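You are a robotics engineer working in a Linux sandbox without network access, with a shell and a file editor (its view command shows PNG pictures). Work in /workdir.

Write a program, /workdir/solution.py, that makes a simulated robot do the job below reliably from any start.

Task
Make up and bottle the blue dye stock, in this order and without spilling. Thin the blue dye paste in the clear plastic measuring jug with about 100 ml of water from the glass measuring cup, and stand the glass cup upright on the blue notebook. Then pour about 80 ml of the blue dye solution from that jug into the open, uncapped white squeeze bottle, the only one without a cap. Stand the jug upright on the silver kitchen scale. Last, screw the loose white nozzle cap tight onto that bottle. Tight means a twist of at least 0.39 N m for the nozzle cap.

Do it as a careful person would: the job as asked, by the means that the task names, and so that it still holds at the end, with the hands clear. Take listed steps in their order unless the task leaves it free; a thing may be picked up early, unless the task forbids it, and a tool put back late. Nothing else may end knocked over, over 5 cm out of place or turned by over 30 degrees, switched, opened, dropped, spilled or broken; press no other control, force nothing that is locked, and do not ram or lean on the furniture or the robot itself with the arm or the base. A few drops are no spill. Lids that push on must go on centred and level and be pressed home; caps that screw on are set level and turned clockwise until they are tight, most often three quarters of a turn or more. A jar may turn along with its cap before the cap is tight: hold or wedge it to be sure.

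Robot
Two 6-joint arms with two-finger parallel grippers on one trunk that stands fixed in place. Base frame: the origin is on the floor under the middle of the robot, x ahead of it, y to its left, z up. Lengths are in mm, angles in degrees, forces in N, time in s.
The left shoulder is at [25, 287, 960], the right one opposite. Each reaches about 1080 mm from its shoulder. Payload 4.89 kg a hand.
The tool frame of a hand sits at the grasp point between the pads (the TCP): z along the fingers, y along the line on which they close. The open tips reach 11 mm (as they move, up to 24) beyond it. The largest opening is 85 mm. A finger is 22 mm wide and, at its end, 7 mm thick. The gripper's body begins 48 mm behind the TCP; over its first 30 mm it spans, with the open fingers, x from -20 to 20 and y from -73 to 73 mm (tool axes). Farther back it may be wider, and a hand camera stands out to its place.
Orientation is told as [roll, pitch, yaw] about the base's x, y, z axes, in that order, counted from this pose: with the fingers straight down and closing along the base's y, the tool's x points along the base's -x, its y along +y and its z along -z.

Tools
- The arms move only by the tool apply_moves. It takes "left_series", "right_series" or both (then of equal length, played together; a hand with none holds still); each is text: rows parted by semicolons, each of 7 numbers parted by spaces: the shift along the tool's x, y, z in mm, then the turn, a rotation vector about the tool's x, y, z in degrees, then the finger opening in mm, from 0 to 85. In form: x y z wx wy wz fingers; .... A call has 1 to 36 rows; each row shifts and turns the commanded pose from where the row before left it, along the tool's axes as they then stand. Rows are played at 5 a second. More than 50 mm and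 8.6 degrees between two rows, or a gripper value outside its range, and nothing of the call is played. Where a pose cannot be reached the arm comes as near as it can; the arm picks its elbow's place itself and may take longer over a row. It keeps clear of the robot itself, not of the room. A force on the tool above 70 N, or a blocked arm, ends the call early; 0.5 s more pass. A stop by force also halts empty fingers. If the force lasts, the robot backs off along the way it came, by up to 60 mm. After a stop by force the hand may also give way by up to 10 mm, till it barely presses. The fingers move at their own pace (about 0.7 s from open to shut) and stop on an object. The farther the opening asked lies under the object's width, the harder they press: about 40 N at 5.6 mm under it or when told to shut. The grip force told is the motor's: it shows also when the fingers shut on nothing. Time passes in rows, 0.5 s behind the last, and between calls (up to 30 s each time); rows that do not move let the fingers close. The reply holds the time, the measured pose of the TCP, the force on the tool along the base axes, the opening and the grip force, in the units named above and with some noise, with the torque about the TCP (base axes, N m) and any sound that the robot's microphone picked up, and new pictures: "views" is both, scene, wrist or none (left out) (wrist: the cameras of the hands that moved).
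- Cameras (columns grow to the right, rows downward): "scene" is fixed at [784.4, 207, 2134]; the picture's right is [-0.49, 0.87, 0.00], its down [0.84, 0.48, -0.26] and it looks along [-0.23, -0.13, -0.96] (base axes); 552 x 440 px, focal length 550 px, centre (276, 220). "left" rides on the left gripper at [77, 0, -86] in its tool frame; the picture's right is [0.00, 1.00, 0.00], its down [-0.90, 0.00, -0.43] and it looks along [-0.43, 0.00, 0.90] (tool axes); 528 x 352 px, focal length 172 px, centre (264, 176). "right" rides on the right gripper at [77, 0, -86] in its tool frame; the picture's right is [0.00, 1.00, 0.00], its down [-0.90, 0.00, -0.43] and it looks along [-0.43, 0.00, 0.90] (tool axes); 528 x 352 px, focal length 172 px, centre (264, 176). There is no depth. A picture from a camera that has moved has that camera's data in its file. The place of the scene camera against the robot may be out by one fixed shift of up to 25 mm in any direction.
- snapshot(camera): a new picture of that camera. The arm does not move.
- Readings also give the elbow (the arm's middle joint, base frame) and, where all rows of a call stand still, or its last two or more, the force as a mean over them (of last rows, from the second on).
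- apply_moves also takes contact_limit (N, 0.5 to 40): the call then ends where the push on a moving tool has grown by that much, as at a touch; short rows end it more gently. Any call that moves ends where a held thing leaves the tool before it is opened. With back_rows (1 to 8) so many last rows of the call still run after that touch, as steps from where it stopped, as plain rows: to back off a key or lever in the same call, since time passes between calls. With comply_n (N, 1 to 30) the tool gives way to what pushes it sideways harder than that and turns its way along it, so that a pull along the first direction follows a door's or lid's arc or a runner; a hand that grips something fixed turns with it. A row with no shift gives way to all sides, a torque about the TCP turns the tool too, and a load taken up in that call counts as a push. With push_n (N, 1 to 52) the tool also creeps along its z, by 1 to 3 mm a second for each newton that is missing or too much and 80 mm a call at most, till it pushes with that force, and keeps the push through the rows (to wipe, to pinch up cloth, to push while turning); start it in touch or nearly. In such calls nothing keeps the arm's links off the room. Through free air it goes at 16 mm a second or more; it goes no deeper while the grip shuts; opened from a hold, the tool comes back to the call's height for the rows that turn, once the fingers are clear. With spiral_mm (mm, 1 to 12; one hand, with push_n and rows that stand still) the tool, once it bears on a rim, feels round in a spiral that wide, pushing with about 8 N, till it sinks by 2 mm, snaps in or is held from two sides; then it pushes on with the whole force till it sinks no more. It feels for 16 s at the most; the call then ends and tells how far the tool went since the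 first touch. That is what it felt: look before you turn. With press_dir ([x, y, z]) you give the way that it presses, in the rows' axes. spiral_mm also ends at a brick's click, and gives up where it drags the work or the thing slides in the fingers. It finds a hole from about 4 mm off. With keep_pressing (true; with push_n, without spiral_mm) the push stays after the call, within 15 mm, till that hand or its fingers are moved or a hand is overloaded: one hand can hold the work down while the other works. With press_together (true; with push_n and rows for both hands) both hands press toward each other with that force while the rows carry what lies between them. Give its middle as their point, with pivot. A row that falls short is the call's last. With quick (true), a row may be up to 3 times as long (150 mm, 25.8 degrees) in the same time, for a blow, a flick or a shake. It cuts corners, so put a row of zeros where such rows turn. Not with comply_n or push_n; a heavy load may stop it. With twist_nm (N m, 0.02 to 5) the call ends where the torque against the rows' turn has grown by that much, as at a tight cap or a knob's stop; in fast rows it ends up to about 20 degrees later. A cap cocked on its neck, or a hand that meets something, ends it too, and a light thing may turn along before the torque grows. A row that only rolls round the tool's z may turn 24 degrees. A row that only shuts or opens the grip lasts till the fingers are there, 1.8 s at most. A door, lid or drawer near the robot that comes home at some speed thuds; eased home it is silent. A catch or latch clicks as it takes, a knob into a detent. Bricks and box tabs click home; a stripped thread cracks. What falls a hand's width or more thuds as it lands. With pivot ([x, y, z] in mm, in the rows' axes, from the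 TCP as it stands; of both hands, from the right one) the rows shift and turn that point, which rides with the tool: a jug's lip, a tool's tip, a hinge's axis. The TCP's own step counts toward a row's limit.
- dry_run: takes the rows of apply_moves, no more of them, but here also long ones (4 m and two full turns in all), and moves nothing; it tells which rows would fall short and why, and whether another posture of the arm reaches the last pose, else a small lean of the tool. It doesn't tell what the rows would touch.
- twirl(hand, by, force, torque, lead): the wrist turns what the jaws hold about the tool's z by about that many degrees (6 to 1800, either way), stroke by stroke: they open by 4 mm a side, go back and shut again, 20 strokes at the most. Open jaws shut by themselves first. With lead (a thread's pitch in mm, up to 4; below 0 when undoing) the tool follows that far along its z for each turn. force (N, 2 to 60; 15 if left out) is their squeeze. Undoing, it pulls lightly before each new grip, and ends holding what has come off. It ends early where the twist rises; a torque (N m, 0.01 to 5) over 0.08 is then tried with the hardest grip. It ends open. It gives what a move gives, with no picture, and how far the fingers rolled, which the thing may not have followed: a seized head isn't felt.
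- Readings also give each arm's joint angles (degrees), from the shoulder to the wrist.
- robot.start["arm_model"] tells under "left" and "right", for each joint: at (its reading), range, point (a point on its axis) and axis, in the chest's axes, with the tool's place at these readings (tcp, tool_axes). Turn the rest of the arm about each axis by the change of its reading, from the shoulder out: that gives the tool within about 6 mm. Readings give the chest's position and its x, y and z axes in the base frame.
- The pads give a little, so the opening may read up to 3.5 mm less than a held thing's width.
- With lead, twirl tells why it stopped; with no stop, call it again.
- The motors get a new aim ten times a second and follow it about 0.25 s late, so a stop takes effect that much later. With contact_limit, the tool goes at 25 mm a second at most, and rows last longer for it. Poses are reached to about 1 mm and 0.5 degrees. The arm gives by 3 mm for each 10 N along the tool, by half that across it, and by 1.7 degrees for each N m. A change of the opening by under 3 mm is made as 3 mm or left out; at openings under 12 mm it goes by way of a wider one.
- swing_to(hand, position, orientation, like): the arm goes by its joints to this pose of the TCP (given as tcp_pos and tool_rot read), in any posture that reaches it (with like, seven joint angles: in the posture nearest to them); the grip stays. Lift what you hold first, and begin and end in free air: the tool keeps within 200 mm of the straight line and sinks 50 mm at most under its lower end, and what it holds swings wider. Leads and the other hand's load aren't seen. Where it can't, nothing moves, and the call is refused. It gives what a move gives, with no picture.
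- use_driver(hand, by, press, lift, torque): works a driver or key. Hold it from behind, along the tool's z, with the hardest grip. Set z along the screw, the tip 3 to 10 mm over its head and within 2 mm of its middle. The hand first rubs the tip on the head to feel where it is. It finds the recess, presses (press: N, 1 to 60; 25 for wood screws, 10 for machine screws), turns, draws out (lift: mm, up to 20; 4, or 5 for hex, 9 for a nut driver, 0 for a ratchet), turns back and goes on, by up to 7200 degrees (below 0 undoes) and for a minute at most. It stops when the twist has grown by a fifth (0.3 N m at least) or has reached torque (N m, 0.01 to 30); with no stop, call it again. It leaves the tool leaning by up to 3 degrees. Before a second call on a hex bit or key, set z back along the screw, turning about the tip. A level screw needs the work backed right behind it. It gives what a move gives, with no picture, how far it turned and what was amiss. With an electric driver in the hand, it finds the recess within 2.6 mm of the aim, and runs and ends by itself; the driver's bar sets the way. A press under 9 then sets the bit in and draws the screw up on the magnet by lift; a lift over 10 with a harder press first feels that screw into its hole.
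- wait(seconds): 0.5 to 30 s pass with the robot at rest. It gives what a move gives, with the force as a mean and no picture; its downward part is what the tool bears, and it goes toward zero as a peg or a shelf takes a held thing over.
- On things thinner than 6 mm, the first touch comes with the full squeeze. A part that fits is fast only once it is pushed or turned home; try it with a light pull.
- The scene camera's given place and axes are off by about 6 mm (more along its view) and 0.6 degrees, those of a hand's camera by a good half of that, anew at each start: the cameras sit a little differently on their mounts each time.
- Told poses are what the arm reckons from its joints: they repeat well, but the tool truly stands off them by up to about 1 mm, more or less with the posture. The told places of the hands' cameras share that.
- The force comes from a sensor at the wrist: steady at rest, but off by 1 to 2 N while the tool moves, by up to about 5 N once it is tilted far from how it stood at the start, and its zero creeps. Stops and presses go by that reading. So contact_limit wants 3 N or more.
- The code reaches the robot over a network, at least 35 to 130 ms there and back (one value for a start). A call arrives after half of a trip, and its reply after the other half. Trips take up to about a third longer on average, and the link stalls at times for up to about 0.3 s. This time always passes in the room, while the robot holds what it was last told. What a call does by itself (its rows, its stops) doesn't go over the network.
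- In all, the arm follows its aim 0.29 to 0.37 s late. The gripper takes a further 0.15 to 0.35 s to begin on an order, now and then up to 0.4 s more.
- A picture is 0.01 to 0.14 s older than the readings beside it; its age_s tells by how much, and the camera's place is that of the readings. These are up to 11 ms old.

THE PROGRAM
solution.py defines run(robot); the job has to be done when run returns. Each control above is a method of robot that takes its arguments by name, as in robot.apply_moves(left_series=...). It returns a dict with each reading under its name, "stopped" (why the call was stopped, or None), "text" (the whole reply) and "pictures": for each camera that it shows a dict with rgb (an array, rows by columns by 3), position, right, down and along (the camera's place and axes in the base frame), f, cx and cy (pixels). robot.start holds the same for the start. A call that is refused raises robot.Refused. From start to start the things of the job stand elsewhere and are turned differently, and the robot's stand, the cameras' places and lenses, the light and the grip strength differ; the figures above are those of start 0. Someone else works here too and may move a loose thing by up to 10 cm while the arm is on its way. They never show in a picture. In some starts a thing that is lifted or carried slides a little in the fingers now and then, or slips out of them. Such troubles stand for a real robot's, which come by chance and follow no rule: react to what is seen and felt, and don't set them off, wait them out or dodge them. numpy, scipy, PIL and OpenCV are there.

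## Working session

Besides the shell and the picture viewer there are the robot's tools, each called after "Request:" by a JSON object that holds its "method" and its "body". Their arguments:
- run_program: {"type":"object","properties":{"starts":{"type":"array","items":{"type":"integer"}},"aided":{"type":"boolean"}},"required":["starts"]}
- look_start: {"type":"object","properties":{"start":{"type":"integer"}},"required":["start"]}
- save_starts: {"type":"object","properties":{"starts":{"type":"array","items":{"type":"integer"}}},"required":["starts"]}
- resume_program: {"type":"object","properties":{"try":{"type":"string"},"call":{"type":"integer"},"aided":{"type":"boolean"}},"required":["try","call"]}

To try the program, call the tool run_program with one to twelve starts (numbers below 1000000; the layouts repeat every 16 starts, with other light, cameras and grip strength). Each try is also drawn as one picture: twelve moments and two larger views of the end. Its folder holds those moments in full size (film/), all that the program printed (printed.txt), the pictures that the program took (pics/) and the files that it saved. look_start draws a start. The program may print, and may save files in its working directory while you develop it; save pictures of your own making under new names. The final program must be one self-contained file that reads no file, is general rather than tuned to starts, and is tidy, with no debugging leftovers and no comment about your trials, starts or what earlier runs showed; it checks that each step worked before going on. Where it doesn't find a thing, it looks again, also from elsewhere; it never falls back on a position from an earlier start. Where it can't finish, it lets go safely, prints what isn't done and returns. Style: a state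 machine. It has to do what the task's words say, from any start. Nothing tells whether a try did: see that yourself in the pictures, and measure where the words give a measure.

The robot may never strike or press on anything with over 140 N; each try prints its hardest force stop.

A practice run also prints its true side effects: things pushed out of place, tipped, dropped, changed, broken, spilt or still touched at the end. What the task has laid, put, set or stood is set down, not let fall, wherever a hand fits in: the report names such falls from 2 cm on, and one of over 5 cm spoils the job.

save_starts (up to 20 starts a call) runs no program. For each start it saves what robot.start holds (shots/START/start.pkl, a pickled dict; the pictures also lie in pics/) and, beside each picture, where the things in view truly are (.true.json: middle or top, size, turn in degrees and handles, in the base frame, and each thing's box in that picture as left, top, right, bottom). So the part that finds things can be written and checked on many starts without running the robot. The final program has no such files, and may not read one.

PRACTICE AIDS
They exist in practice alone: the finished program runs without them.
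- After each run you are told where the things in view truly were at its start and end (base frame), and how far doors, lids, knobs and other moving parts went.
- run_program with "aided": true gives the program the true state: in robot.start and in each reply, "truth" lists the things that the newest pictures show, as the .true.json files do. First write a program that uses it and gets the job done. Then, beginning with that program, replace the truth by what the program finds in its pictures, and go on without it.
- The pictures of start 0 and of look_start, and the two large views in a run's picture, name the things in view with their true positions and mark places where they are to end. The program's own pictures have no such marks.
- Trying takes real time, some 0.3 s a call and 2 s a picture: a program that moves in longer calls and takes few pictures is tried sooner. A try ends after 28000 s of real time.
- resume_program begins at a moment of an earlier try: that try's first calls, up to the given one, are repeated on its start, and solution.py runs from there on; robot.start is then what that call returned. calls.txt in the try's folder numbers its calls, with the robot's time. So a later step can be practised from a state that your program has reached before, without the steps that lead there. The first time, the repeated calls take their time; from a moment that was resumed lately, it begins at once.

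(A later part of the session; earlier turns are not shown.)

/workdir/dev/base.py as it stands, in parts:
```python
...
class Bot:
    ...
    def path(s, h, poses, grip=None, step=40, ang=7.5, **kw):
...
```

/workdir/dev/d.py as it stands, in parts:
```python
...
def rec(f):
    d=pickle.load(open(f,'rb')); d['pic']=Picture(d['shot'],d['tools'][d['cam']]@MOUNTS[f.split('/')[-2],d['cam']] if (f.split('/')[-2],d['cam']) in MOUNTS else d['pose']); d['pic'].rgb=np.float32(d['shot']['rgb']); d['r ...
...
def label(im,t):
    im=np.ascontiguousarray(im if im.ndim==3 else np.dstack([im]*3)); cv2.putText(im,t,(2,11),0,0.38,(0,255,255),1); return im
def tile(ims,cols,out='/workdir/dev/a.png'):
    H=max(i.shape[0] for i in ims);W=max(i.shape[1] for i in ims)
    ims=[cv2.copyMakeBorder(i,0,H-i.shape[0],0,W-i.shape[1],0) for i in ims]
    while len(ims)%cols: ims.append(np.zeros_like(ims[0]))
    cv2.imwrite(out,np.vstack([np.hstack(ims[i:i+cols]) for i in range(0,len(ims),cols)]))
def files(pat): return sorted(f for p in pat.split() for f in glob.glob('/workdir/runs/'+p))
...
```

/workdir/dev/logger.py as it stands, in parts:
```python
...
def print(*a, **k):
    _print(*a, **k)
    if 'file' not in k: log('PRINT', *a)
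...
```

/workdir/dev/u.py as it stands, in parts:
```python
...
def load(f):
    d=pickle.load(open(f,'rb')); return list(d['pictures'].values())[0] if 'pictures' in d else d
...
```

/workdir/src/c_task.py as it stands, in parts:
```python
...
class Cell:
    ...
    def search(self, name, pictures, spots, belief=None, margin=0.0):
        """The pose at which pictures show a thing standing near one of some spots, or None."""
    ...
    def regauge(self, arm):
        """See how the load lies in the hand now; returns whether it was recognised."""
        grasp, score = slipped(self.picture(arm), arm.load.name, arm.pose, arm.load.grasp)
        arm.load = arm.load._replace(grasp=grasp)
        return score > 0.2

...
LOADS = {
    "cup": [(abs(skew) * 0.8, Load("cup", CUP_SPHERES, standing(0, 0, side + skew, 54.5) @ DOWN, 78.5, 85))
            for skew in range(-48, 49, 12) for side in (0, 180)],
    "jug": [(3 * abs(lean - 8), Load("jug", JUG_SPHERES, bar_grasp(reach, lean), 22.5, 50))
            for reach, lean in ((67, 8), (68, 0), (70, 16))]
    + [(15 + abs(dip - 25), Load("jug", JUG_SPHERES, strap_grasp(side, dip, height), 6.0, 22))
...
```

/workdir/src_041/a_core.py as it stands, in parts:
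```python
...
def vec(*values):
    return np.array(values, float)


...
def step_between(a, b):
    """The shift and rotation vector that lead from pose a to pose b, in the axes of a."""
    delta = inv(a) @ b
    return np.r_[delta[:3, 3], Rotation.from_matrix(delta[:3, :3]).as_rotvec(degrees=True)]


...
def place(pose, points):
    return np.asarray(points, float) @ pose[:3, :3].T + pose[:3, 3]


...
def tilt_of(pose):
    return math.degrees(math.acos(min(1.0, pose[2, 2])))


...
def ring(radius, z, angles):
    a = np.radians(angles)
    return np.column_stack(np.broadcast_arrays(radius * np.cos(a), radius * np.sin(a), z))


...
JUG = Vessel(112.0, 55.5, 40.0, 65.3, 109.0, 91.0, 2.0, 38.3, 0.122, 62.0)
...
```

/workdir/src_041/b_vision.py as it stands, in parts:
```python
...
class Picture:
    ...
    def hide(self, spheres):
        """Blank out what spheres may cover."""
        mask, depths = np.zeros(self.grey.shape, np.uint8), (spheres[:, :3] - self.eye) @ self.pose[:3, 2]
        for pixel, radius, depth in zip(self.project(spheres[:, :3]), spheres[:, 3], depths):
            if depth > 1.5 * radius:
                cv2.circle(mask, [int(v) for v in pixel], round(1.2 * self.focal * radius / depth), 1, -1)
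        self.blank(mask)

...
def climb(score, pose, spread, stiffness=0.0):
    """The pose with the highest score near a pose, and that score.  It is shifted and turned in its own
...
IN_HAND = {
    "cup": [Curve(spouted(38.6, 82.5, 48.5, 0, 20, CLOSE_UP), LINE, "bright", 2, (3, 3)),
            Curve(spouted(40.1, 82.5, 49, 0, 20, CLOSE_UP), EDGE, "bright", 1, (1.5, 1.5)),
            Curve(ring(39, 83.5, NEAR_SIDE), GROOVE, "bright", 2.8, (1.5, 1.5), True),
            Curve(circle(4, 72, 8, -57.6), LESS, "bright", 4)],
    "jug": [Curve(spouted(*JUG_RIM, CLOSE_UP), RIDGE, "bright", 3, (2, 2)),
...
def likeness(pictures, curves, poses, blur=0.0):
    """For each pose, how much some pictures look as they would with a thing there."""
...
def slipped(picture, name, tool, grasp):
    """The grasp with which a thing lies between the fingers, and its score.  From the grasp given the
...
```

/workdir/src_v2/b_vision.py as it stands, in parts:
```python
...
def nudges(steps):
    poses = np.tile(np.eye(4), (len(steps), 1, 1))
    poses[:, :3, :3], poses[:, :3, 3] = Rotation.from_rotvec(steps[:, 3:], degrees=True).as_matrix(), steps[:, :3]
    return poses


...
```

View /workdir/dev/a.png

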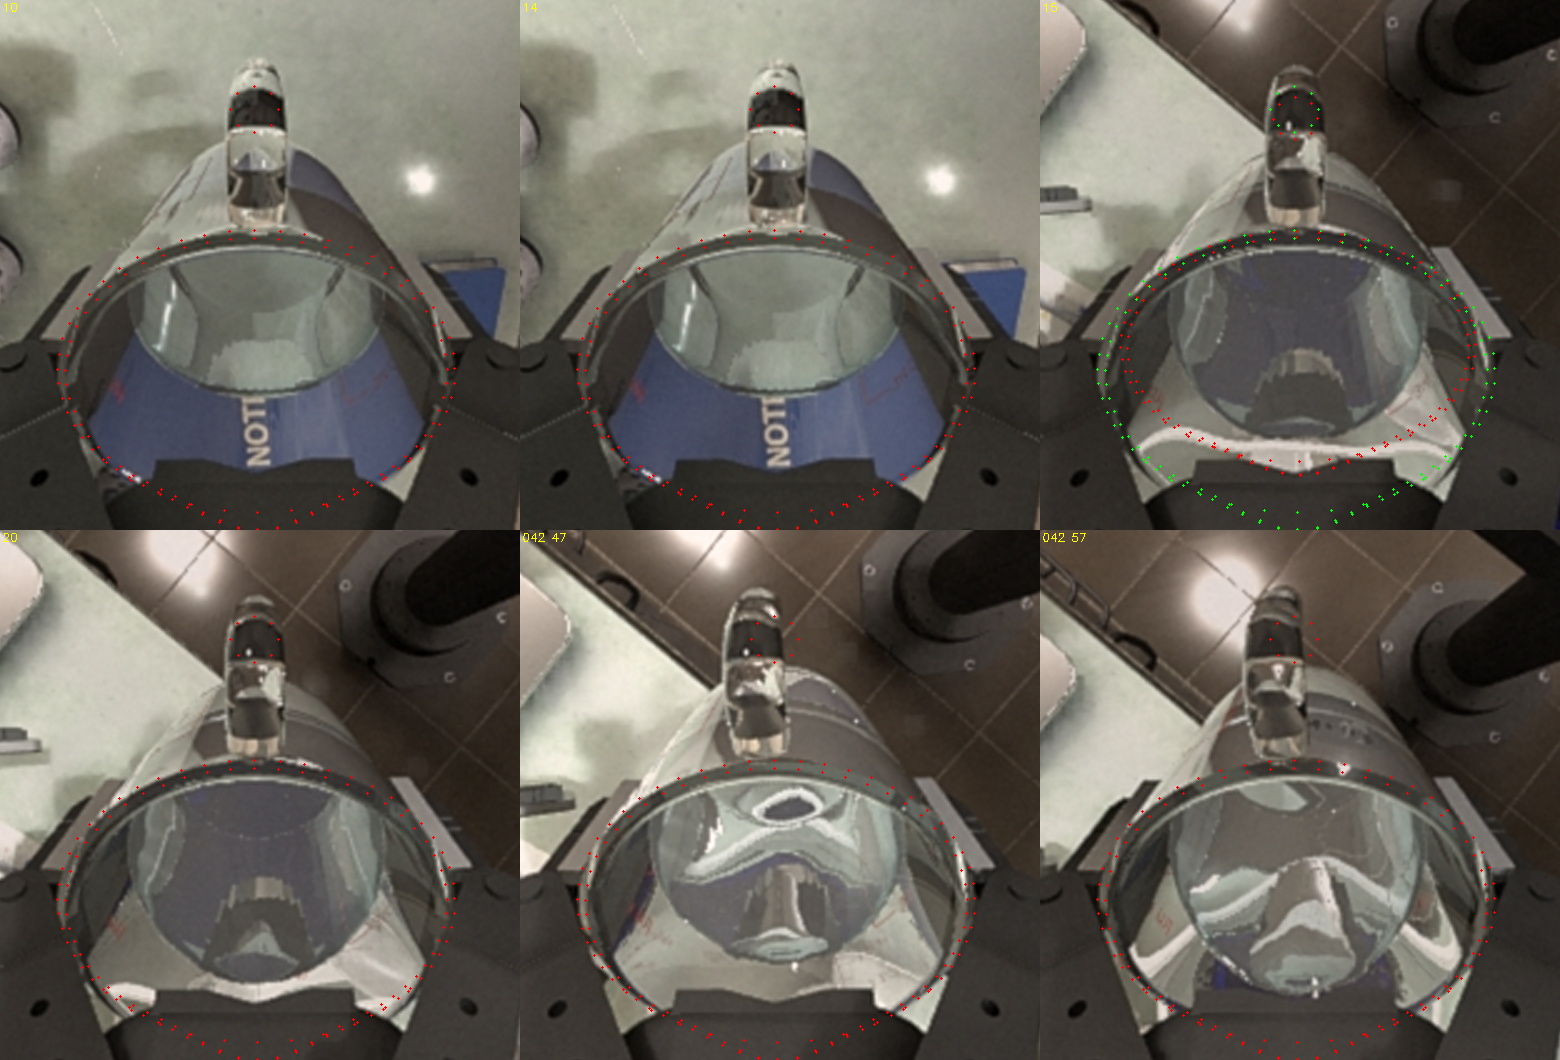

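```bash
cd /workdir && export OMP_NUM_THREADS=1 OPENBLAS_NUM_THREADS=1 && sed -n 1,135p src/b_vision.py; cat > dev/g2.py <<'E'
import sys; sys.path.insert(0,'/workdir/dev')
from d import *
import copy
ims=[]
def errs(d,g,tool):
    t=d['truth']['cup']; h=tool@inv(g); c=place(h,(-12.2,0,43)); return norm(t['centre']-c), t['tilt']-tilt_of(h)
for f in files('044*/*pour-check_hold-regauge.pkl'):
    d=rec(f); tool=d['tools']['left']; g0=LOADS['cup'][{'4002':8,'4004':8,'4003':10}[d['run'][-4:]]][1].grasp
    if tilt_of(tool@inv(g0))<10 or tilt_of(tool@inv(g0))>58: continue
    out=[]
    for r in (0,10):
        p=rec(f)['pic']
        if r: p.hide(np.c_[place(d['things']['jug'],ring(JUG.rim,JUG.height,range(0,360,6))),np.full(60,r)])
        s0=likeness([p],IN_HAND['cup'],(tool@inv(g0))[None])[0]
        g,s=slipped(p,'cup',tool,g0); g2,s2=slipped(p,'cup',tool,g0@nudges(vec(3,0,5,0,6,0)[None])[0])
        out.append('r%d %.2f %.2f err %4.1f %4.1f | wrong prior %.2f %4.1f %4.1f'%(r,s0,s,*errs(d,g,tool),s2,*errs(d,g2,tool)))
    print(d['tag'],'%3.0f'%tilt_of(tool@inv(g0)),'    '.join(out),flush=True)
    im=p.rgb[:,:,::-1].copy(); im[np.isnan(p.layers['bright'])]*=(.3,1,.3); ims.append(label(im[90:320,150:380].astype(np.uint8),d['tag']))
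tile(ims,8)
E
time python3 dev/g2.py
```

```text
# ---------------------------------------------------------------- pictures

CAMERA = vec(77, 0, -86)    # in the tool frame
NOMINAL_MOUNT = shift(*CAMERA) @ turn("y", -25.47) @ turn("z", 90)


class Picture:
    """A picture with its camera, whose axes are right, down and along the view.  Its layers hold the
    logarithms of brightness and of colour ratios, and NaN where something is in the way."""

    def __init__(self, shot, pose=np.eye(4)):
        self.pose, self.focal, self.centre = pose, float(shot["f"]), vec(shot["cx"], shot["cy"]) - 0.5
        red, green, blue = np.moveaxis(cv2.GaussianBlur(np.float32(shot["rgb"]), (0, 0), 0.6) + 16, 2, 0)
        self.layers = {"bright": np.log((red + green + blue) / 3), "blue": np.log(2 * blue / (red + green)),
                       "white": np.log((red + blue) / (2 * green)), "red": np.log(2 * red / (green + blue))}
        self.grey = np.sqrt((red + green + blue) / 3)
        self.glare = cv2.GaussianBlur(np.float32(shot["rgb"]), (0, 0), 1).min(2) > 248

    @property
    def eye(self):
        return self.pose[:3, 3]

    def project(self, points):
        local = (points - self.eye) @ self.pose[:3, :3]
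        return self.centre + self.focal * local[..., :2] / np.maximum(local[..., 2:], 1.0)

    def sample(self, layer, columns, rows):
        return cv2.remap(self.layers[layer], np.float32(columns), np.float32(rows), cv2.INTER_LINEAR,
                         borderValue=math.nan)

    def values(self, layer, points):
        """What a layer shows at rows of points."""
        return self.sample(layer, *np.moveaxis(self.project(points), 2, 0))

    def hide(self, spheres):
        """Blank out what spheres may cover."""
        mask, depths = np.zeros(self.grey.shape, np.uint8), (spheres[:, :3] - self.eye) @ self.pose[:3, 2]
        for pixel, radius, depth in zip(self.project(spheres[:, :3]), spheres[:, 3], depths):
            if depth > 1.5 * radius:
                cv2.circle(mask, [int(v) for v in pixel], round(1.2 * self.focal * radius / depth), 1, -1)
        self.blank(mask)

    def hide_glare(self):
        """Blank out the inner parts of washed-out areas, so that only other pictures tell what stands there."""
        self.blank(cv2.erode(np.uint8(self.glare), cv2.getStructuringElement(cv2.MORPH_ELLIPSE, (9, 9))))

    def blank(self, mask):
        for layer in self.layers.values():
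            layer[mask > 0] = np.nan


# A curve on a thing, and what a layer shows across it.  The taps weigh three samples: to the right of
# the curve, on it and to its left, width (mm) apart; a ring that runs anticlockwise has its inside to the left.
# Of the two weights, one is for a view from straight above and one for a view aslant.
# A curve that faces is turned about the thing's axis so that x points to the camera.
Curve = namedtuple("Curve", "points taps layer width weights faces", defaults=("bright", 0, (1, 1), False))
MORE, LESS, RIDGE, GROOVE = (-1, 0, 1), (1, 0, -1), (-0.5, 1, -0.5), (0.5, -1, 0.5)
EDGE, LINE = (-1.5, 0, 1.5), (-0.75, 1.5, -0.75)    # these count with either sign
CLEAR = {"bright": 0.04, "blue": 0.04, "white": 0.01, "red": 0.1}        # what counts as a clear contrast


def match(picture, curves, poses, blur=0.0):
    """For each pose, how well the curves show in the picture (up to 1), and which share of them is in view.
    Contrast along a curve counts against it."""
    x, y, z = ((picture.eye - poses[:, None, :3, 3]) @ poses[:, :3, :3])[:, 0].T
    facing = poses @ nudges(np.degrees(np.arctan2(y, x))[:, None] * vec(0, 0, 0, 0, 0, 1))
    aslant = np.interp(np.degrees(np.arctan2(np.hypot(x, y), z)), (4, 12), (0, 1))
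    weights = np.array([curve.weights for curve in curves]) @ [1 - aslant, aslant]
    frames = [np.float32(inv(picture.pose) @ frame)[:, :3].transpose(1, 0, 2) for frame in (poses, facing)]
    total, seen = np.zeros((2, len(poses)))
    for curve, weight in zip(curves, weights / weights.sum(0)):
        if not weight.any():
            continue
        local = frames[curve.faces] @ np.float32(np.c_[curve.points, np.ones(len(curve.points))].T)
        scale = picture.focal / np.maximum(local[2], 1)
        pixels = local[:2] * scale + np.float32(picture.centre)[:, None, None]
        tangents = np.gradient(pixels, axis=2)
        tangents *= np.maximum(1.2, max(curve.width, blur) * scale) / (np.sqrt((tangents ** 2).sum(0)) + 1e-6)
        across, along = (sum(tap * picture.sample(curve.layer, *(pixels + side * way))
                             for side, tap in zip((-1, 0, 1), curve.taps) if tap)
                         for way in (np.array([tangents[1], -tangents[0]]), tangents))
        contrast = across / (np.abs(across) + 2 * np.abs(along) + CLEAR[curve.layer])
        contrast = 1.3 * np.abs(contrast) - 0.3 if curve.taps in (EDGE, LINE) else contrast
        visible = np.isfinite(contrast)
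        total += weight * np.where(visible, contrast, 0).mean(1)
        seen += weight * visible.mean(1)
    return total, seen


def climb(score, pose, spread, stiffness=0.0):
    """The pose with the highest score near a pose, and that score.  It is shifted and turned in its own
    axes by about the spread (six numbers); the stiffness draws it back toward where it began."""
    random, free = np.random.default_rng(0), np.flatnonzero(spread)
    mean, cover = np.zeros(len(free)), np.eye(len(free))
    for _ in range(4 + 3 * len(free)):
        draws = mean + random.standard_normal((60 * len(free), len(free))) @ np.linalg.cholesky(cover).T
        steps = np.zeros((len(draws), 6))
        steps[:, free] = draws
        poses = pose @ nudges(steps * spread)
        scores = score(poses) - stiffness * (draws ** 2).sum(1)
        best = draws[np.argsort(-scores)[:6 * len(free)]]
        mean, cover = best.mean(0), 0.15 * cover + (best - best.mean(0)).T @ (best - best.mean(0)) / len(best)
    return poses[scores.argmax()], scores.max()


def stroke(a, b, count=8):
    return np.linspace(a, b, count)


def finger_curves():
    """Outlines of the open gripper against a bright ground, in the tool frame."""
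    lines = [stroke((8.64, 48.5, 11.67), (8.64, 43.6, 11.67), 6),
             stroke((5.6, 42.63, 11.67), (-7.5, 42.63, 11.67)),
             stroke((-10.54, 42.63, 8.7), (-10.54, 42.63, -23), 16),
             stroke((11.05, 14.5, -47.88), (11.05, 8.8, -47.88)),
             stroke((11.05, 6.8, -48.15), (11.05, 1.5, -49.57), 6)]
    return [Curve(points * (1, side, 1), taps, weights=(len(points),) * 2)
            for points in lines for side, taps in ((1, LESS), (-1, MORE))]


def true_mount(pictures):
    """Where the camera sits on the hand, from the outline of the open fingers in its pictures."""
    mean = copy.copy(pictures[0])
    mean.pose, mean.layers = np.eye(4), {"bright": np.mean([picture.grey for picture in pictures], 0) / 30}
    curves, mount = finger_curves(), NOMINAL_MOUNT
    for spread in (vec(5, 5, 5, 0, 0, 0), vec(1.5, 1.5, 1.5, 0.3, 0.3, 0.3)):
        mount = climb(lambda mounts: match(mean, curves, inv(mounts))[0], mount, spread, 0.001)[0]
    return mount


# ---------------------------------------------------------------- finding things

def circle(radius, z, count=24, x=0.0, y=0.0):
44:4002:015  19 r0 0.40 0.57 err 10.7 -9.2 | wrong prior 0.47  3.4  2.9    r10 0.27 0.49 err  9.9 -9.5 | wrong prior 0.49  9.9 -9.5
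44:4002:018  16 r0 0.42 0.57 err  9.7 -9.1 | wrong prior 0.39  3.5  3.1    r10 0.34 0.49 err  9.7 -9.1 | wrong prior 0.49  9.7 -9.1
44:4002:020  24 r0 0.42 0.42 err  2.9 -3.6 | wrong prior 0.46  3.0  1.0    r10 0.27 0.27 err  2.9 -3.6 | wrong prior 0.35  2.9  0.6
44:4002:022  32 r0 0.37 0.37 err  3.2 -3.6 | wrong prior 0.44  2.8  0.9    r10 0.25 0.38 err  9.7 -3.7 | wrong prior 0.36  2.9  1.7
44:4002:024  38 r0 0.45 0.45 err  3.4 -3.8 | wrong prior 0.47  4.1  1.4    r10 0.36 0.36 err  3.4 -3.8 | wrong prior 0.43  8.7 -8.2
44:4002:026  43 r0 0.44 0.44 err  3.0 -2.8 | wrong prior 0.46  2.9  1.8    r10 0.38 0.48 err  3.3 -2.2 | wrong prior 0.46  3.5  2.4
44:4002:028  47 r0 0.36 0.36 err  3.4 -3.4 | wrong prior 0.46  4.1 -0.5    r10 0.29 0.46 err  4.3  0.0 | wrong prior 0.49  5.4  5.5
44:4002:030  52 r0 0.29 0.38 err  4.9 -5.2 | wrong prior 0.26  3.3  2.9    r10 0.28 0.39 err  4.6 -4.4 | wrong prior 0.39  4.5  3.3
44:4002:032  57 r0 0.35 0.43 err  2.1 -1.1 | wrong prior 0.45  5.5  0.9    r10 0.36 0.46 err  3.1 -3.4 | wrong prior 0.50  7.2 -6.2
44:4003:015  20 r0 0.33 0.48 err  0.8  0.7 | wrong prior 0.47  2.9  3.1    r10 0.33 0.48 err  0.5  0.6 | wrong prior 0.46  2.7  2.8
44:4003:018  23 r0 0.33 0.51 err  0.8  1.4 | wrong prior 0.48  1.2  2.1    r10 0.31 0.50 err  1.1  1.2 | wrong prior 0.46  0.9  1.6
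44:4003:020  31 r0 0.39 0.49 err  1.4 -1.6 | wrong prior 0.45  1.8  2.1    r10 0.34 0.34 err  1.3 -0.2 | wrong prior 0.41  1.0  1.9
44:4003:022  39 r0 0.37 0.47 err  1.0 -0.1 | wrong prior 0.46  1.1  2.2    r10 0.33 0.45 err  1.3  1.8 | wrong prior 0.42  1.2  1.7
44:4003:024  45 r0 0.32 0.45 err  2.6  1.9 | wrong prior 0.45  4.6  5.2    r10 0.32 0.44 err  1.3  0.7 | wrong prior 0.42  1.9  3.0
44:4003:026  51 r0 0.34 0.45 err  1.4  1.5 | wrong prior 0.43  1.4  1.5    r10 0.33 0.43 err  1.3 -0.3 | wrong prior 0.42  1.4  2.3
44:4003:028  56 r0 0.35 0.49 err  1.8  0.7 | wrong prior 0.48  2.8  2.6    r10 0.36 0.46 err  1.4 -0.5 | wrong prior 0.38  3.7  5.3
44:4003:030  58 r0 0.38 0.49 err  0.4  0.7 | wrong prior 0.49  2.4  2.2    r10 0.39 0.50 err  2.1 -1.2 | wrong prior 0.43  4.0  5.3
44:4004:015  19 r0 0.20 0.48 err  2.7 -0.2 | wrong prior 0.45  5.3  6.4    r10 0.22 0.46 err  3.1 -0.4 | wrong prior 0.42  5.3  6.4
44:4004:018  22 r0 0.18 0.54 err  6.1 -5.3 | wrong prior 0.54  6.2 -6.5    r10 0.25 0.50 err  6.1 -6.3 | wrong prior 0.50  6.1 -6.3
44:4004:020  30 r0 0.26 0.55 err  3.8 -2.5 | wrong prior 0.56  3.8 -2.5    r10 0.33 0.48 err  2.8 -2.8 | wrong prior 0.43  2.7  5.2
44:4004:022  38 r0 0.26 0.50 err  1.5 -0.6 | wrong prior 0.47  1.4  2.5    r10 0.28 0.49 err  1.7 -0.7 | wrong prior 0.48  2.9  4.7
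44:4004:024  44 r0 0.32 0.51 err  1.6  1.4 | wrong prior 0.49  3.7  4.3    r10 0.32 0.51 err  1.7  1.2 | wrong prior 0.51  2.8  4.5
44:4004:026  49 r0 0.28 0.51 err  1.2  1.1 | wrong prior 0.46  1.8  4.8    r10 0.30 0.51 err  0.9  3.1 | wrong prior 0.50  1.6  4.0
44:4004:028  53 r0 0.26 0.46 err  1.2  2.5 | wrong prior 0.45  1.7  3.4    r10 0.28 0.45 err  1.2  2.6 | wrong prior 0.45  3.3  5.2
44:4004:030  58 r0 0.18 0.51 err  3.0 -0.1 | wrong prior 0.46  2.1  4.2    r10 0.18 0.51 err  3.0 -0.1 | wrong prior 0.49  3.0  4.9
real	0m37.167s
user	0m36.846s
sys	0m0.300s
```

View /workdir/dev/a.png

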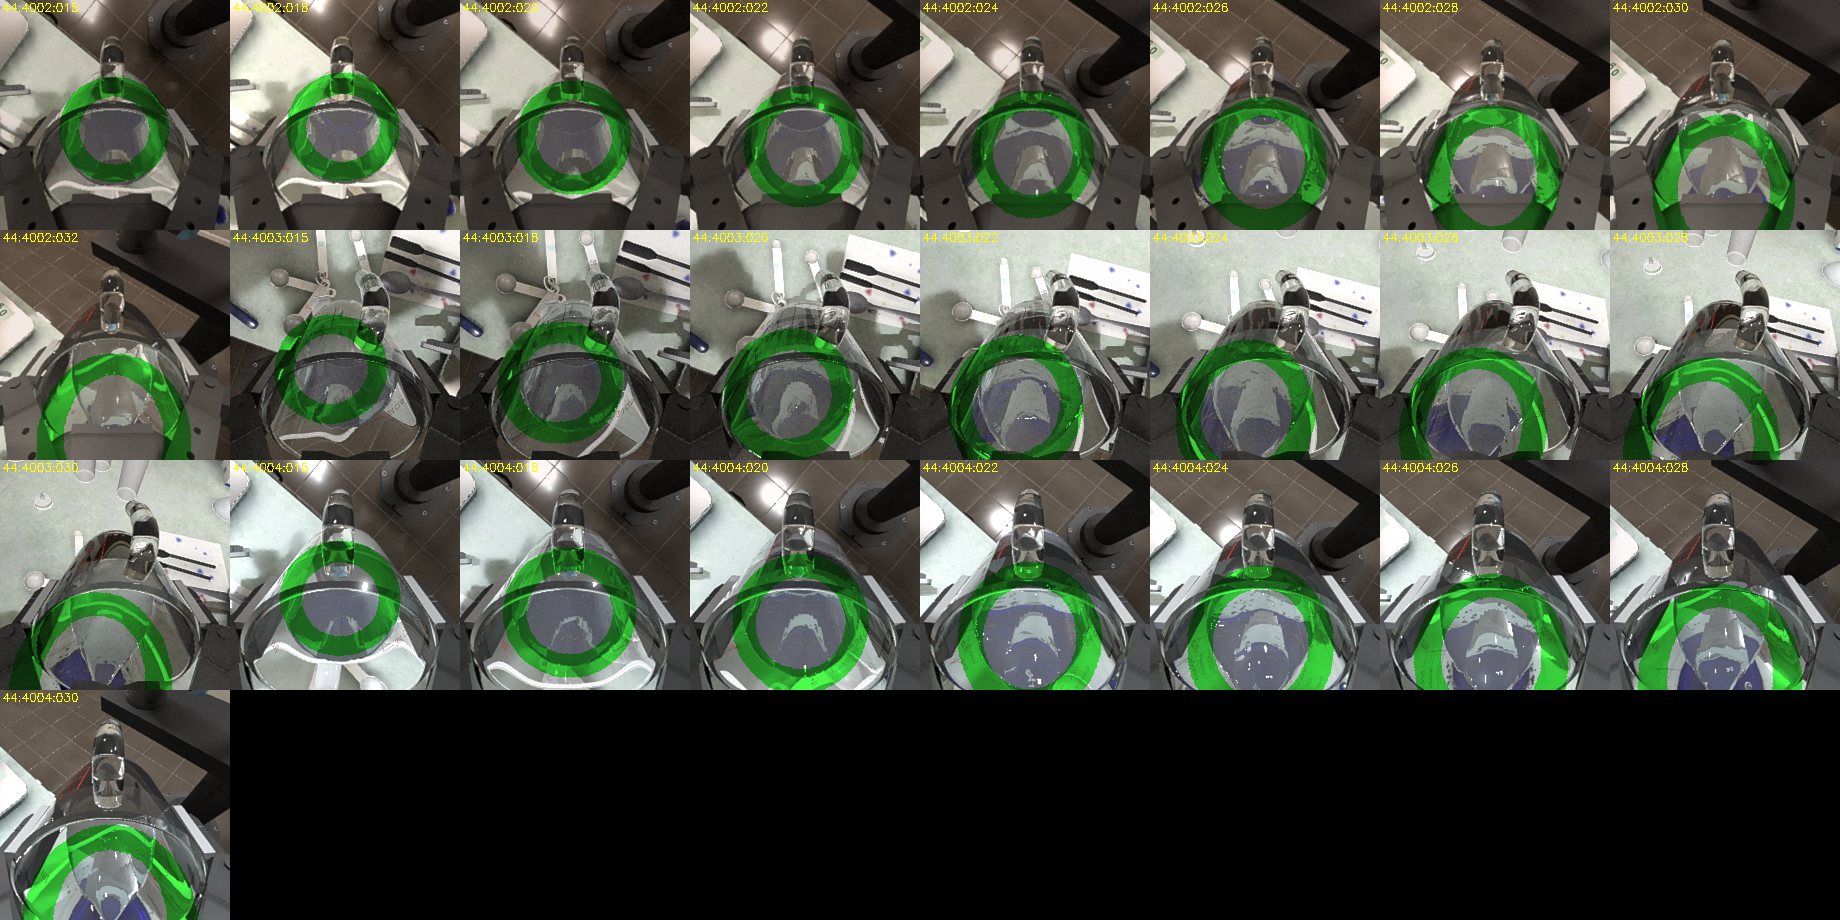

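```bash
cd /workdir && export OMP_NUM_THREADS=1 OPENBLAS_NUM_THREADS=1 && cat > dev/g3.py <<'E'
import sys,time; sys.path.insert(0,'/workdir/dev')
from d import *
def errs(d,g,tool):
    t=d['truth']['cup']; h=tool@inv(g); c=place(h,(-12.2,0,43)); return norm(t['centre']-c), t['tilt']-tilt_of(h)
t0=time.time(); sel=[]; n=0
for f in files('0[2-4]*/*regauge.pkl 01[5-9]*/*regauge.pkl'):
    d=pickle.load(open(f,'rb')); L=d['loads'][d['cam']]
    if not L or L[0]!='cup' or 'cup' not in d['fresh']: continue
    e=errs(d,L[1],d['tools'][d['cam']]); n+=1
    if e[0]>4.5 or abs(e[1])>4.5 or '/044' in f: sel.append(f)
print(n,len(sel),time.time()-t0)
steps = np.array(list(itertools.product(range(-12, 13, 2), [0], range(-16, 45, 2), [0], range(-18, 19, 3), [0])))
for f in sel[:110]:
    d=rec(f); tool=d['tools'][d['cam']]; g=d['loads'][d['cam']][1]; p=d['pic']
    score=lambda poses: likeness([p], IN_HAND['cup'], poses @ inv(g))
    starts, sizes = tool @ nudges(steps), (steps ** 2).sum(1)
    scores = score(starts) - 0.12 * sizes / (sizes + 250)
    fits = [climb(score, start, vec(2, 0.7, 2, 0.7, 2, 0.7), 0.004) for start in (tool, starts[scores.argmax()])]
    print(d['tag'],'t%3.0f'%tilt_of(tool@inv(g)),'before %.2f %4.1f %5.1f'%(score(tool[None])[0],*errs(d,g,tool)),*['| %.2f %4.1f %5.1f mv %4.1f'%(s,*errs(d,g@inv(P)@tool,tool),norm(step_between(tool,P))) for P,s in fits],flush=True)
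E
time python3 dev/g3.py
```

```text
665 148 21.684833526611328
17:0:019 t 36 before 0.49  4.9   3.6 | 0.55  5.7   4.1 mv  0.9 | 0.55  5.7   4.1 mv  0.9
17:0:021 t 43 before 0.45  5.1   3.2 | 0.49  2.0   1.6 mv  3.6 | 0.49  2.0   1.6 mv  3.6
17:0:023 t 48 before 0.43  4.8   3.2 | 0.51  1.3   0.7 mv  4.9 | 0.54  1.3   0.6 mv  4.9
17:3:015 t 22 before 0.52  4.7  -0.2 | 0.58  3.8   1.3 mv  2.1 | 0.58  3.8   1.3 mv  2.1
17:3:019 t 36 before 0.56  4.8  -0.4 | 0.59  4.1   0.9 mv  1.9 | 0.59  4.1   0.9 mv  1.9
17:3:021 t 42 before 0.50  4.8  -0.5 | 0.57  3.7   0.1 mv  1.9 | 0.57  3.7   0.1 mv  1.9
17:3:023 t 48 before 0.45  4.9   0.1 | 0.51  3.8   1.5 mv  2.1 | 0.51  3.9   2.1 mv  2.6
17:3:025 t 53 before 0.46  5.0  -0.7 | 0.54  3.6   0.8 mv  3.0 | 0.54  3.9   1.8 mv  4.4
17:3:040 t  0 before 0.42  3.9   4.5 | 0.51  4.5   2.4 mv  2.9 | 0.54  5.7   1.3 mv  4.7
22:66:021 t 42 before 0.36  8.4 -10.1 | 0.50  7.1  -6.1 mv  4.6 | 0.53  6.7  -4.4 mv  6.5
22:66:023 t 44 before 0.32 12.0 -12.2 | 0.48 11.9 -11.0 mv  2.7 | 0.52 16.7  -9.1 mv 21.2
22:66:025 t 49 before 0.29 13.7 -13.8 | 0.40 13.0 -12.8 mv  1.8 | 0.49 16.4  -8.6 mv 23.9
22:66:027 t 53 before 0.28 12.9 -13.1 | 0.41 13.4 -12.6 mv  1.2 | 0.40 14.1 -14.4 mv  2.2
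22:66:030 t 57 before 0.27 16.0 -17.2 | 0.36 16.4 -17.5 mv  1.2 | 0.36 15.4 -19.4 mv  4.4
22:66:034 t 62 before 0.30 16.5 -16.9 | 0.34 16.7 -19.1 mv  2.6 | 0.34 16.7 -19.1 mv  2.6
22:66:038 t 22 before 0.32 17.4 -15.3 | 0.41 16.5 -16.7 mv  2.5 | 0.46 15.2   1.2 mv 19.6
22:66:041 t  0 before 0.29 16.5  19.7 | 0.46 16.5  18.8 mv  1.5 | 0.54  5.7   4.6 mv 19.2
22:66:042 t  0 before 0.42 16.3  19.0 | 0.46 15.5  17.8 mv  2.0 | 0.54  6.6   6.9 mv 17.9
22:68:014 t 19 before 0.21 13.7  -5.6 | 0.47  9.8  -3.0 mv  4.7 | 0.49  9.1  -3.9 mv  5.6
22:68:015 t 22 before 0.43  9.9  -3.1 | 0.48 10.6  -4.3 mv  1.7 | 0.48 10.6  -4.3 mv  1.7
22:68:017 t 30 before 0.40 10.0  -3.9 | 0.50 10.5  -5.1 mv  2.1 | 0.49  9.4  -4.6 mv  1.6
22:68:019 t 38 before 0.42 10.5  -4.8 | 0.52  7.5  -3.5 mv  3.2 | 0.53  4.6  -2.4 mv  5.5
22:68:021 t 43 before 0.43  7.8  -4.2 | 0.49  5.9  -3.0 mv  1.8 | 0.49  5.9  -3.0 mv  1.8
22:68:023 t 48 before 0.49  7.9  -3.3 | 0.54  5.7  -2.3 mv  2.1 | 0.54  5.7  -2.3 mv  2.1
22:68:025 t 53 before 0.47  7.7  -4.1 | 0.57  5.1  -2.8 mv  2.4 | 0.56  5.1  -2.8 mv  2.4
22:68:027 t 57 before 0.51  4.9  -2.5 | 0.57  3.3  -2.0 mv  1.6 | 0.57  3.3  -2.0 mv  1.6
22:68:029 t 62 before 0.44  5.1  -2.5 | 0.51  7.0  -3.6 mv  2.3 | 0.51  4.1  -2.4 mv  1.4
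22:68:031 t 64 before 0.38  5.4  -2.4 | 0.46  5.6  -3.6 mv  1.6 | 0.46  3.1  -1.9 mv  3.6
22:68:033 t 22 before 0.41  5.0  -3.1 | 0.54  6.8  -3.2 mv  2.6 | 0.54  6.8  -3.2 mv  2.6
22:68:036 t  0 before 0.26 18.7   1.7 | 0.36 16.7  -0.0 mv  2.5 | 0.53  1.2  -0.1 mv 17.2
22:69:040 t  0 before 0.18  5.3   1.9 | 0.49  0.3   1.4 mv  5.1 | 0.56  6.3  -1.6 mv 10.1
22:69:041 t  0 before 0.53  7.1   2.7 | 0.56  6.6   2.3 mv  1.2 | 0.56  6.6   2.3 mv  1.2
22:71:037 t  0 before 0.20 12.9   8.6 | 0.46  9.0   7.2 mv  6.1 | 0.54  3.9   3.0 mv 13.4
22:71:038 t  0 before 0.51  3.6   5.7 | 0.57  2.2   5.3 mv  1.5 | 0.57  2.2   5.3 mv  1.5
22:72:035 t  0 before 0.28  5.2   3.7 | 0.48  3.0   2.3 mv  2.9 | 0.49  4.3  -2.6 mv  9.0
22:74:038 t  0 before 0.42  2.6   4.8 | 0.54  4.0   4.1 mv  2.0 | 0.55  3.9   3.6 mv  3.9
22:74:039 t  0 before 0.53  4.0   4.9 | 0.54  4.2   3.8 mv  1.3 | 0.54  4.2   3.8 mv  1.3
22:75:017 t 22 before 0.41  9.3   4.7 | 0.48  7.8   3.8 mv  2.0 | 0.48  7.8   3.8 mv  2.0
22:75:019 t 30 before 0.37  9.4   4.0 | 0.43  7.4   4.0 mv  2.2 | 0.44  5.0   1.5 mv  4.3
22:75:021 t 38 before 0.41  6.1   1.1 | 0.46  5.1   0.7 mv  2.0 | 0.48  7.1   3.5 mv  3.1
22:75:023 t 44 before 0.44  6.3   0.9 | 0.48  6.7   2.4 mv  2.1 | 0.50  7.9   4.3 mv  3.9
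22:75:025 t 49 before 0.45  6.3   1.0 | 0.50  4.8   1.4 mv  2.4 | 0.50  4.8   1.4 mv  2.4
22:75:027 t 54 before 0.38  6.9   1.4 | 0.50  8.3   4.6 mv  3.9 | 0.51 10.1   5.7 mv  5.0
22:75:030 t 55 before 0.42  7.4   4.5 | 0.45  5.4   3.6 mv  2.0 | 0.45  5.4   3.6 mv  2.0
22:75:032 t 22 before 0.40  7.5   4.6 | 0.48  5.5   3.6 mv  2.3 | 0.48  5.5   3.6 mv  2.3
22:75:035 t  0 before 0.34  7.0   6.8 | 0.46  9.6   4.9 mv  5.3 | 0.46 17.0   0.7 mv 10.7
22:75:036 t  0 before 0.50  8.8   3.8 | 0.54  8.6   2.4 mv  2.3 | 0.54  8.6   2.4 mv  2.3
22:76:033 t 65 before 0.51  5.7  -2.6 | 0.54  4.7  -1.4 mv  1.7 | 0.54  4.7  -1.4 mv  1.7
22:76:035 t 22 before 0.45  4.6  -2.8 | 0.52  3.4  -2.5 mv  1.5 | 0.52  3.4  -2.5 mv  1.5
22:76:038 t  0 before 0.50  4.9   2.6 | 0.60  3.1   1.6 mv  2.3 | 0.60  3.1   1.6 mv  2.3
22:79:016 t 19 before 0.46  4.5  -3.0 | 0.49  4.8  -2.8 mv  0.6 | 0.49  4.8  -2.8 mv  0.6
22:79:017 t 22 before 0.44  5.4  -3.9 | 0.48  6.2  -4.6 mv  1.2 | 0.48  6.2  -4.6 mv  1.2
22:79:019 t 30 before 0.47  5.2  -3.8 | 0.51  4.3  -3.4 mv  1.1 | 0.51  4.3  -3.4 mv  1.1
22:79:021 t 38 before 0.46  4.8  -4.0 | 0.50  4.6  -3.6 mv  0.8 | 0.50  4.6  -3.6 mv  0.8
22:79:023 t 44 before 0.45  5.2  -4.0 | 0.48  5.2  -4.0 mv  0.6 | 0.48  5.2  -4.0 mv  0.6
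22:79:025 t 49 before 0.46  5.0  -4.2 | 0.51  6.1  -4.2 mv  1.2 | 0.51  6.1  -4.2 mv  1.2
22:79:027 t 54 before 0.47  4.6  -4.6 | 0.53  4.2  -4.4 mv  1.2 | 0.53  4.2  -4.4 mv  1.2
22:79:029 t 58 before 0.41  5.9  -5.1 | 0.48  7.4  -5.1 mv  1.7 | 0.48  7.4  -5.1 mv  1.7
22:79:031 t 62 before 0.44  6.3  -4.9 | 0.50  5.0  -3.6 mv  2.1 | 0.50  5.0  -3.6 mv  2.1
22:79:033 t 64 before 0.43  5.6  -5.0 | 0.49  5.6  -4.4 mv  1.6 | 0.49  5.6  -4.4 mv  1.6
22:79:035 t 22 before 0.36  6.6  -4.4 | 0.45  6.7  -3.4 mv  1.3 | 0.46  7.0  -4.1 mv  1.5
22:79:038 t  0 before 0.45  6.4   6.9 | 0.52  8.3   5.4 mv  2.2 | 0.53  9.3   5.0 mv  3.7
22:79:039 t  0 before 0.47  6.6   7.8 | 0.56  7.2   6.7 mv  3.1 | 0.57  9.5   7.0 mv  4.0
24:80:044 t 22 before 0.41  1.2  -3.4 | 0.62  1.3  -1.3 mv  2.6 | 0.62  1.3  -1.3 mv  2.6
24:82:030 t 38 before 0.36  6.8  -8.3 | 0.51  4.5  -3.7 mv  4.8 | 0.55  1.5   0.0 mv  9.2
24:82:032 t 42 before 0.37 10.8 -12.2 | 0.49 12.2 -11.4 mv  2.8 | 0.50 11.5  -9.8 mv  3.8
24:82:034 t 47 before 0.38 15.4 -15.3 | 0.46 14.1 -12.6 mv  3.4 | 0.52 15.3 -12.6 mv 22.5
24:82:036 t 50 before 0.35 15.0 -14.2 | 0.40 16.4 -14.6 mv  1.5 | 0.40 16.4 -14.6 mv  1.5
24:82:038 t 55 before 0.39 17.6 -17.5 | 0.43 17.9 -17.7 mv  0.7 | 0.43 17.9 -17.7 mv  0.7
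24:82:040 t 59 before 0.31 17.8 -17.8 | 0.35 17.5 -17.0 mv  1.8 | 0.35 17.5 -17.0 mv  1.8
24:82:042 t 64 before 0.26 17.2 -17.9 | 0.38 19.7 -21.4 mv  4.0 | 0.40 20.2 -22.4 mv  4.8
24:82:044 t 69 before 0.35 20.3 -21.1 | 0.39 21.2 -22.7 mv  1.8 | 0.39 21.2 -22.7 mv  1.8
24:82:047 t 76 before 0.27 19.9 -21.7 | 0.37 17.0 -18.4 mv  4.1 | 0.39 17.0 -18.3 mv  4.2
24:82:050 t 80 before 0.39 17.3 -18.3 | 0.43 16.7 -17.1 mv  1.3 | 0.43 16.7 -17.1 mv  1.3
24:82:052 t 22 before 0.26 16.5 -15.3 | 0.39 16.4 -13.9 mv  2.0 | 0.39 16.4 -13.9 mv  2.0
24:82:055 t  0 before 0.27 17.1  17.8 | 0.40 19.1  16.0 mv  2.6 | 0.41 20.5  13.9 mv  4.6
24:82:056 t  0 before 0.39 18.3  19.9 | 0.43 20.2  16.7 mv  3.5 | 0.43 20.2  16.7 mv  3.5
24:83:032 t 44 before 0.41  3.2  -5.2 | 0.54  2.6  -2.5 mv  4.0 | 0.57  3.6   0.4 mv  6.5
24:83:034 t 47 before 0.32  8.1 -10.3 | 0.49  5.3  -6.2 mv  5.4 | 0.56  2.8  -1.5 mv 10.9
24:83:036 t 47 before 0.46  6.3 -10.1 | 0.55  4.4  -8.2 mv  3.1 | 0.55  4.1  -3.7 mv  7.2
24:83:038 t 51 before 0.51  5.5  -9.6 | 0.59  5.4 -11.2 mv  1.9 | 0.59  5.4 -11.2 mv  1.9
24:83:040 t 55 before 0.55  5.0 -11.1 | 0.58  4.3 -10.6 mv  1.1 | 0.58  4.3 -10.6 mv  1.1
24:83:042 t 59 before 0.49  5.5 -11.5 | 0.57  6.6 -11.6 mv  1.8 | 0.57  4.2  -9.4 mv  2.3
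24:83:045 t 65 before 0.51  5.3 -11.5 | 0.57  5.7 -11.1 mv  1.3 | 0.57  5.7 -11.1 mv  1.3
24:83:048 t 70 before 0.41  8.4 -15.8 | 0.50  4.6 -12.3 mv  4.6 | 0.53  6.3  -9.5 mv 10.4
24:83:050 t 73 before 0.38  5.3 -12.7 | 0.46  4.9 -14.9 mv  3.9 | 0.48  5.4 -15.7 mv  4.0
24:83:052 t 78 before 0.40  4.5 -12.6 | 0.45  4.4 -11.1 mv  2.0 | 0.48  4.2 -16.2 mv  4.4
24:83:054 t 22 before 0.32  4.9 -12.1 | 0.47  4.0 -14.1 mv  3.2 | 0.49  6.0 -17.5 mv  5.9
24:83:057 t  0 before 0.26  4.3  14.8 | 0.41  5.8  11.8 mv  5.0 | 0.41  4.3   8.2 mv  7.2
24:83:058 t  0 before 0.39  6.0  11.9 | 0.44  6.5  11.1 mv  1.2 | 0.44  6.5  11.1 mv  1.2
24:84:025 t 19 before 0.28  6.4  -3.2 | 0.51  5.4  -2.5 mv  3.2 | 0.52  3.7  -2.6 mv  4.5
24:84:026 t 21 before 0.47  6.1  -2.4 | 0.53  4.9  -3.3 mv  2.2 | 0.54  4.0   0.8 mv  6.3
24:84:028 t 30 before 0.49  5.5  -3.2 | 0.58  2.6  -1.8 mv  5.0 | 0.60  7.3   1.4 mv  8.7
24:86:044 t 22 before 0.48  1.1  -0.0 | 0.54  1.9  -1.4 mv  2.6 | 0.54  1.9  -1.4 mv  2.6
24:89:036 t 53 before 0.19 11.0 -15.4 | 0.37  7.8 -12.2 mv  4.4 | 0.53  4.4  -0.1 mv 16.1
24:89:044 t 61 before 0.21  2.6  -2.5 | 0.41  2.3  -4.0 mv  1.9 | 0.41  2.3  -4.1 mv  2.0
24:89:051 t 69 before 0.39  2.5  -5.1 | 0.44  1.9  -5.8 mv  1.0 | 0.44  1.9  -5.8 mv  1.0
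24:89:056 t  0 before 0.38  4.2   4.8 | 0.55  2.1   3.9 mv  2.8 | 0.55  3.9   1.0 mv  4.2
24:92:025 t 19 before 0.25 10.4  -6.8 | 0.49  6.6  -3.8 mv  4.7 | 0.51  4.5  -1.3 mv  8.8
24:92:026 t 22 before 0.40  6.3  -3.0 | 0.47  3.5  -1.3 mv  4.3 | 0.51  4.6  -1.7 mv  6.9
24:92:028 t 30 before 0.42  6.3  -3.1 | 0.51  4.0  -1.6 mv  2.6 | 0.54  4.4  -1.2 mv  5.6
24:92:044 t 62 before 0.33  3.0   1.2 | 0.42  2.0  -0.9 mv  2.5 | 0.43  1.9  -1.0 mv  2.7
24:92:051 t  0 before 0.27  8.4   3.7 | 0.47  2.2   2.0 mv  6.2 | 0.54  1.5   1.9 mv  9.0
24:95:041 t 22 before 0.41  2.4  -5.1 | 0.53  2.6  -1.7 mv  3.9 | 0.55  7.7  -5.4 mv  6.7
24:95:044 t  0 before 0.32  3.7   4.0 | 0.56  2.5   2.1 mv  4.3 | 0.54  7.0   2.7 mv  3.9
27:92:035 t 61 before 0.33  5.7   2.3 | 0.38  5.4   2.5 mv  1.4 | 0.38  5.4   2.5 mv  1.4
27:92:037 t 22 before 0.20  4.8   2.1 | 0.44  2.3   1.0 mv  3.2 | 0.45  3.1   1.1 mv  2.9
28:100:015 t 22 before 0.43  4.9  -0.1 | 0.46  4.3  -0.0 mv  0.9 | 0.46  4.3  -0.0 mv  0.9
28:100:017 t 30 before 0.37  4.6   0.2 | 0.43  5.2   0.6 mv  1.0 | 0.44  4.6   3.1 mv  3.3
28:100:019 t 38 before 0.36  4.9   0.1 | 0.44  2.8   0.3 mv  2.2 | 0.45  2.0   0.2 mv  3.0
real	0m57.454s
user	0m37.026s
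sys	0m12.616s
```

```bash
cd /workdir && export OMP_NUM_THREADS=1 OPENBLAS_NUM_THREADS=1 && cat > dev/g4.py <<'E'
import sys,time; sys.path.insert(0,'/workdir/dev')
from d import *
def errs(d,g,tool):
    t=d['truth']['cup']; h=tool@inv(g); c=place(h,(-12.2,0,43)); return norm(t['centre']-c), t['tilt']-tilt_of(h)
steps = np.array(list(itertools.product(range(-12, 13, 2), [0], range(-16, 45, 2), [0], range(-18, 19, 3), [0])))
for run,k in (('4002',8),('4004',8),('4003',10)):
  g=LOADS['cup'][k][1].grasp
  for f in files(f'044_start{run}/*regauge.pkl')[:7]:
    d=rec(f); tool=d['tools'][d['cam']]; p=d['pic']
    if run!='4002': g=d['loads'][d['cam']][1]
    score=lambda poses: likeness([p], IN_HAND['cup'], poses @ inv(g))
    starts, sizes = tool @ nudges(steps), (steps ** 2).sum(1)
    scores = score(starts) - 0.12 * sizes / (sizes + 250)
    fits = [climb(score, start, vec(2, 0.7, 2, 0.7, 2, 0.7), 0.004) for start in (tool, starts[scores.argmax()])]
    print(d['tag'],'t%3.0f'%tilt_of(tool@inv(g)),'before %.2f %4.1f %5.1f'%(score(tool[None])[0],*errs(d,g,tool)),*['| %.2f %4.1f %5.1f mv %4.1f'%(s,*errs(d,g@inv(P)@tool,tool),norm(step_between(tool,P))) for P,s in fits],flush=True)
E
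python3 dev/g4.py; echo; grep -h "gauge" runs/0{27,28,29,30,31,32,40,41}*/log.txt | python3 -c "
import sys,re,numpy as np
for l in sys.stdin:
    v=np.array(re.search(r'\[(.*)\]',l).group(1).split(),float)
    if np.linalg.norm(v)>8: print(l.rstrip())
" | head -70
```

```text
44:4002:010 t  0 before 0.46  0.8  -0.2 | 0.50  1.8  -1.0 mv  2.4 | 0.50  1.8  -1.0 mv  2.4
44:4002:014 t  0 before 0.42  1.5  -0.2 | 0.48  2.0  -1.0 mv  2.1 | 0.48  2.0  -1.0 mv  2.1
44:4002:015 t 19 before 0.40  3.6  -2.9 | 0.47  2.0  -1.0 mv  2.8 | 0.57 10.7  -9.2 mv 11.9
44:4002:018 t 16 before 0.42  3.6  -2.9 | 0.47  2.1  -1.0 mv  3.7 | 0.57  9.7  -9.1 mv 11.3
44:4002:020 t 24 before 0.42  2.9  -3.6 | 0.48  3.4  -0.8 mv  4.7 | 0.51  4.2   0.1 mv  5.9
44:4002:022 t 32 before 0.37  3.2  -3.6 | 0.44  3.1  -0.5 mv  5.1 | 0.47  3.6  -0.1 mv  5.9
44:4002:024 t 38 before 0.45  3.4  -3.8 | 0.50  2.6  -2.2 mv  3.2 | 0.52  4.4   0.1 mv  6.4
44:4004:010 t  0 before 0.23  1.7   0.7 | 0.51  2.3   0.6 mv  2.9 | 0.52  3.6  -1.9 mv  3.5
44:4004:014 t  0 before 0.49  2.3   0.6 | 0.52  2.3   1.0 mv  0.5 | 0.52  2.3   1.0 mv  0.5
44:4004:015 t 19 before 0.43  2.6   0.1 | 0.48  3.2  -0.3 mv  1.3 | 0.48  3.2  -0.3 mv  1.3
44:4004:018 t 22 before 0.40  2.5   0.1 | 0.48  4.3  -2.1 mv  2.7 | 0.49  4.9  -3.4 mv  4.2
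44:4004:020 t 30 before 0.47  2.9   0.1 | 0.55  3.4  -2.3 mv  3.8 | 0.55  3.4  -2.4 mv  3.8
44:4004:022 t 38 before 0.42  2.8  -0.4 | 0.51  1.5  -0.6 mv  1.8 | 0.51  1.5  -0.6 mv  1.8
44:4004:024 t 44 before 0.50  1.2   0.0 | 0.53  1.6   0.7 mv  0.9 | 0.53  1.6   0.7 mv  0.9
44:4003:010 t  0 before 0.34  0.8   0.8 | 0.52  2.3   0.0 mv  1.8 | 0.51  2.3  -0.0 mv  1.9
44:4003:014 t  1 before 0.49  2.1   0.0 | 0.51  1.9   0.1 mv  1.0 | 0.51  1.9   0.1 mv  1.0
44:4003:015 t 19 before 0.41  1.6   0.9 | 0.48  0.9   0.2 mv  1.5 | 0.48  0.9   0.2 mv  1.5
44:4003:018 t 22 before 0.43  0.5   1.1 | 0.51  1.1   1.6 mv  0.8 | 0.51  1.1   1.6 mv  0.8
44:4003:020 t 30 before 0.46  1.2   1.1 | 0.49  1.1   0.8 mv  0.8 | 0.49  1.1   0.8 mv  0.8
44:4003:022 t 38 before 0.43  0.8   1.2 | 0.47  0.9   0.2 mv  1.5 | 0.47  0.9   0.2 mv  1.5
44:4003:024 t 44 before 0.41  1.6   1.1 | 0.46  2.9   2.4 mv  2.4 | 0.46  2.9   2.4 mv  2.4

  gauge 53 jug 0.84 [ -4.1  -1.  -10.8  -0.5  -1.3  -0.8]
  gauge 31 cup 0.46 [ 3.8 -0.2 -3.4 -0.6  6.4  0. ]
  gauge 67 jug 0.54 [ 3.4 -0.1 -8.5 -0.1  8.3 -0.4]
  gauge 55 jug 0.77 [-1.2  0.1 -7.8  0.4  9.  -0.1]
  gauge 62 jug 0.71 [ -3.1  -0.3 -19.6   0.8  10.9   0.7]
  gauge 68 jug 0.73 [ -1.4   0.7 -11.9  -0.1   8.8   0.2]
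  gauge 77 cap 0.63 [-0.4 -0.3 10.1 -0.2  0.1  0. ]
  gauge 16 cup 0.52 [ 5.6  0.1 -3.7 -0.4  4.9 -0.3]
  gauge 23 cup 0.38 [ 2.3  0.4 -7.9 -0.1  8.9  0.5]
  gauge 13 cap 0.56 [-1.1  0.5  6.3  0.8  9.9 -0. ]
  gauge 9 cup 0.61 [ -1.8  -1.  -14.    0.2  -3.1   0.6]
  gauge 16 cup 0.57 [ -1.9  -0.2 -10.7   0.   -1.9   0.4]
  gauge 91 jug 0.76 [ 3.8 -0.3 -5.5 -0.3  4.9 -0.2]
  gauge 31 cup 0.43 [-5.1 -0.5 -0.6 -0.  -6.8  0.9]
```

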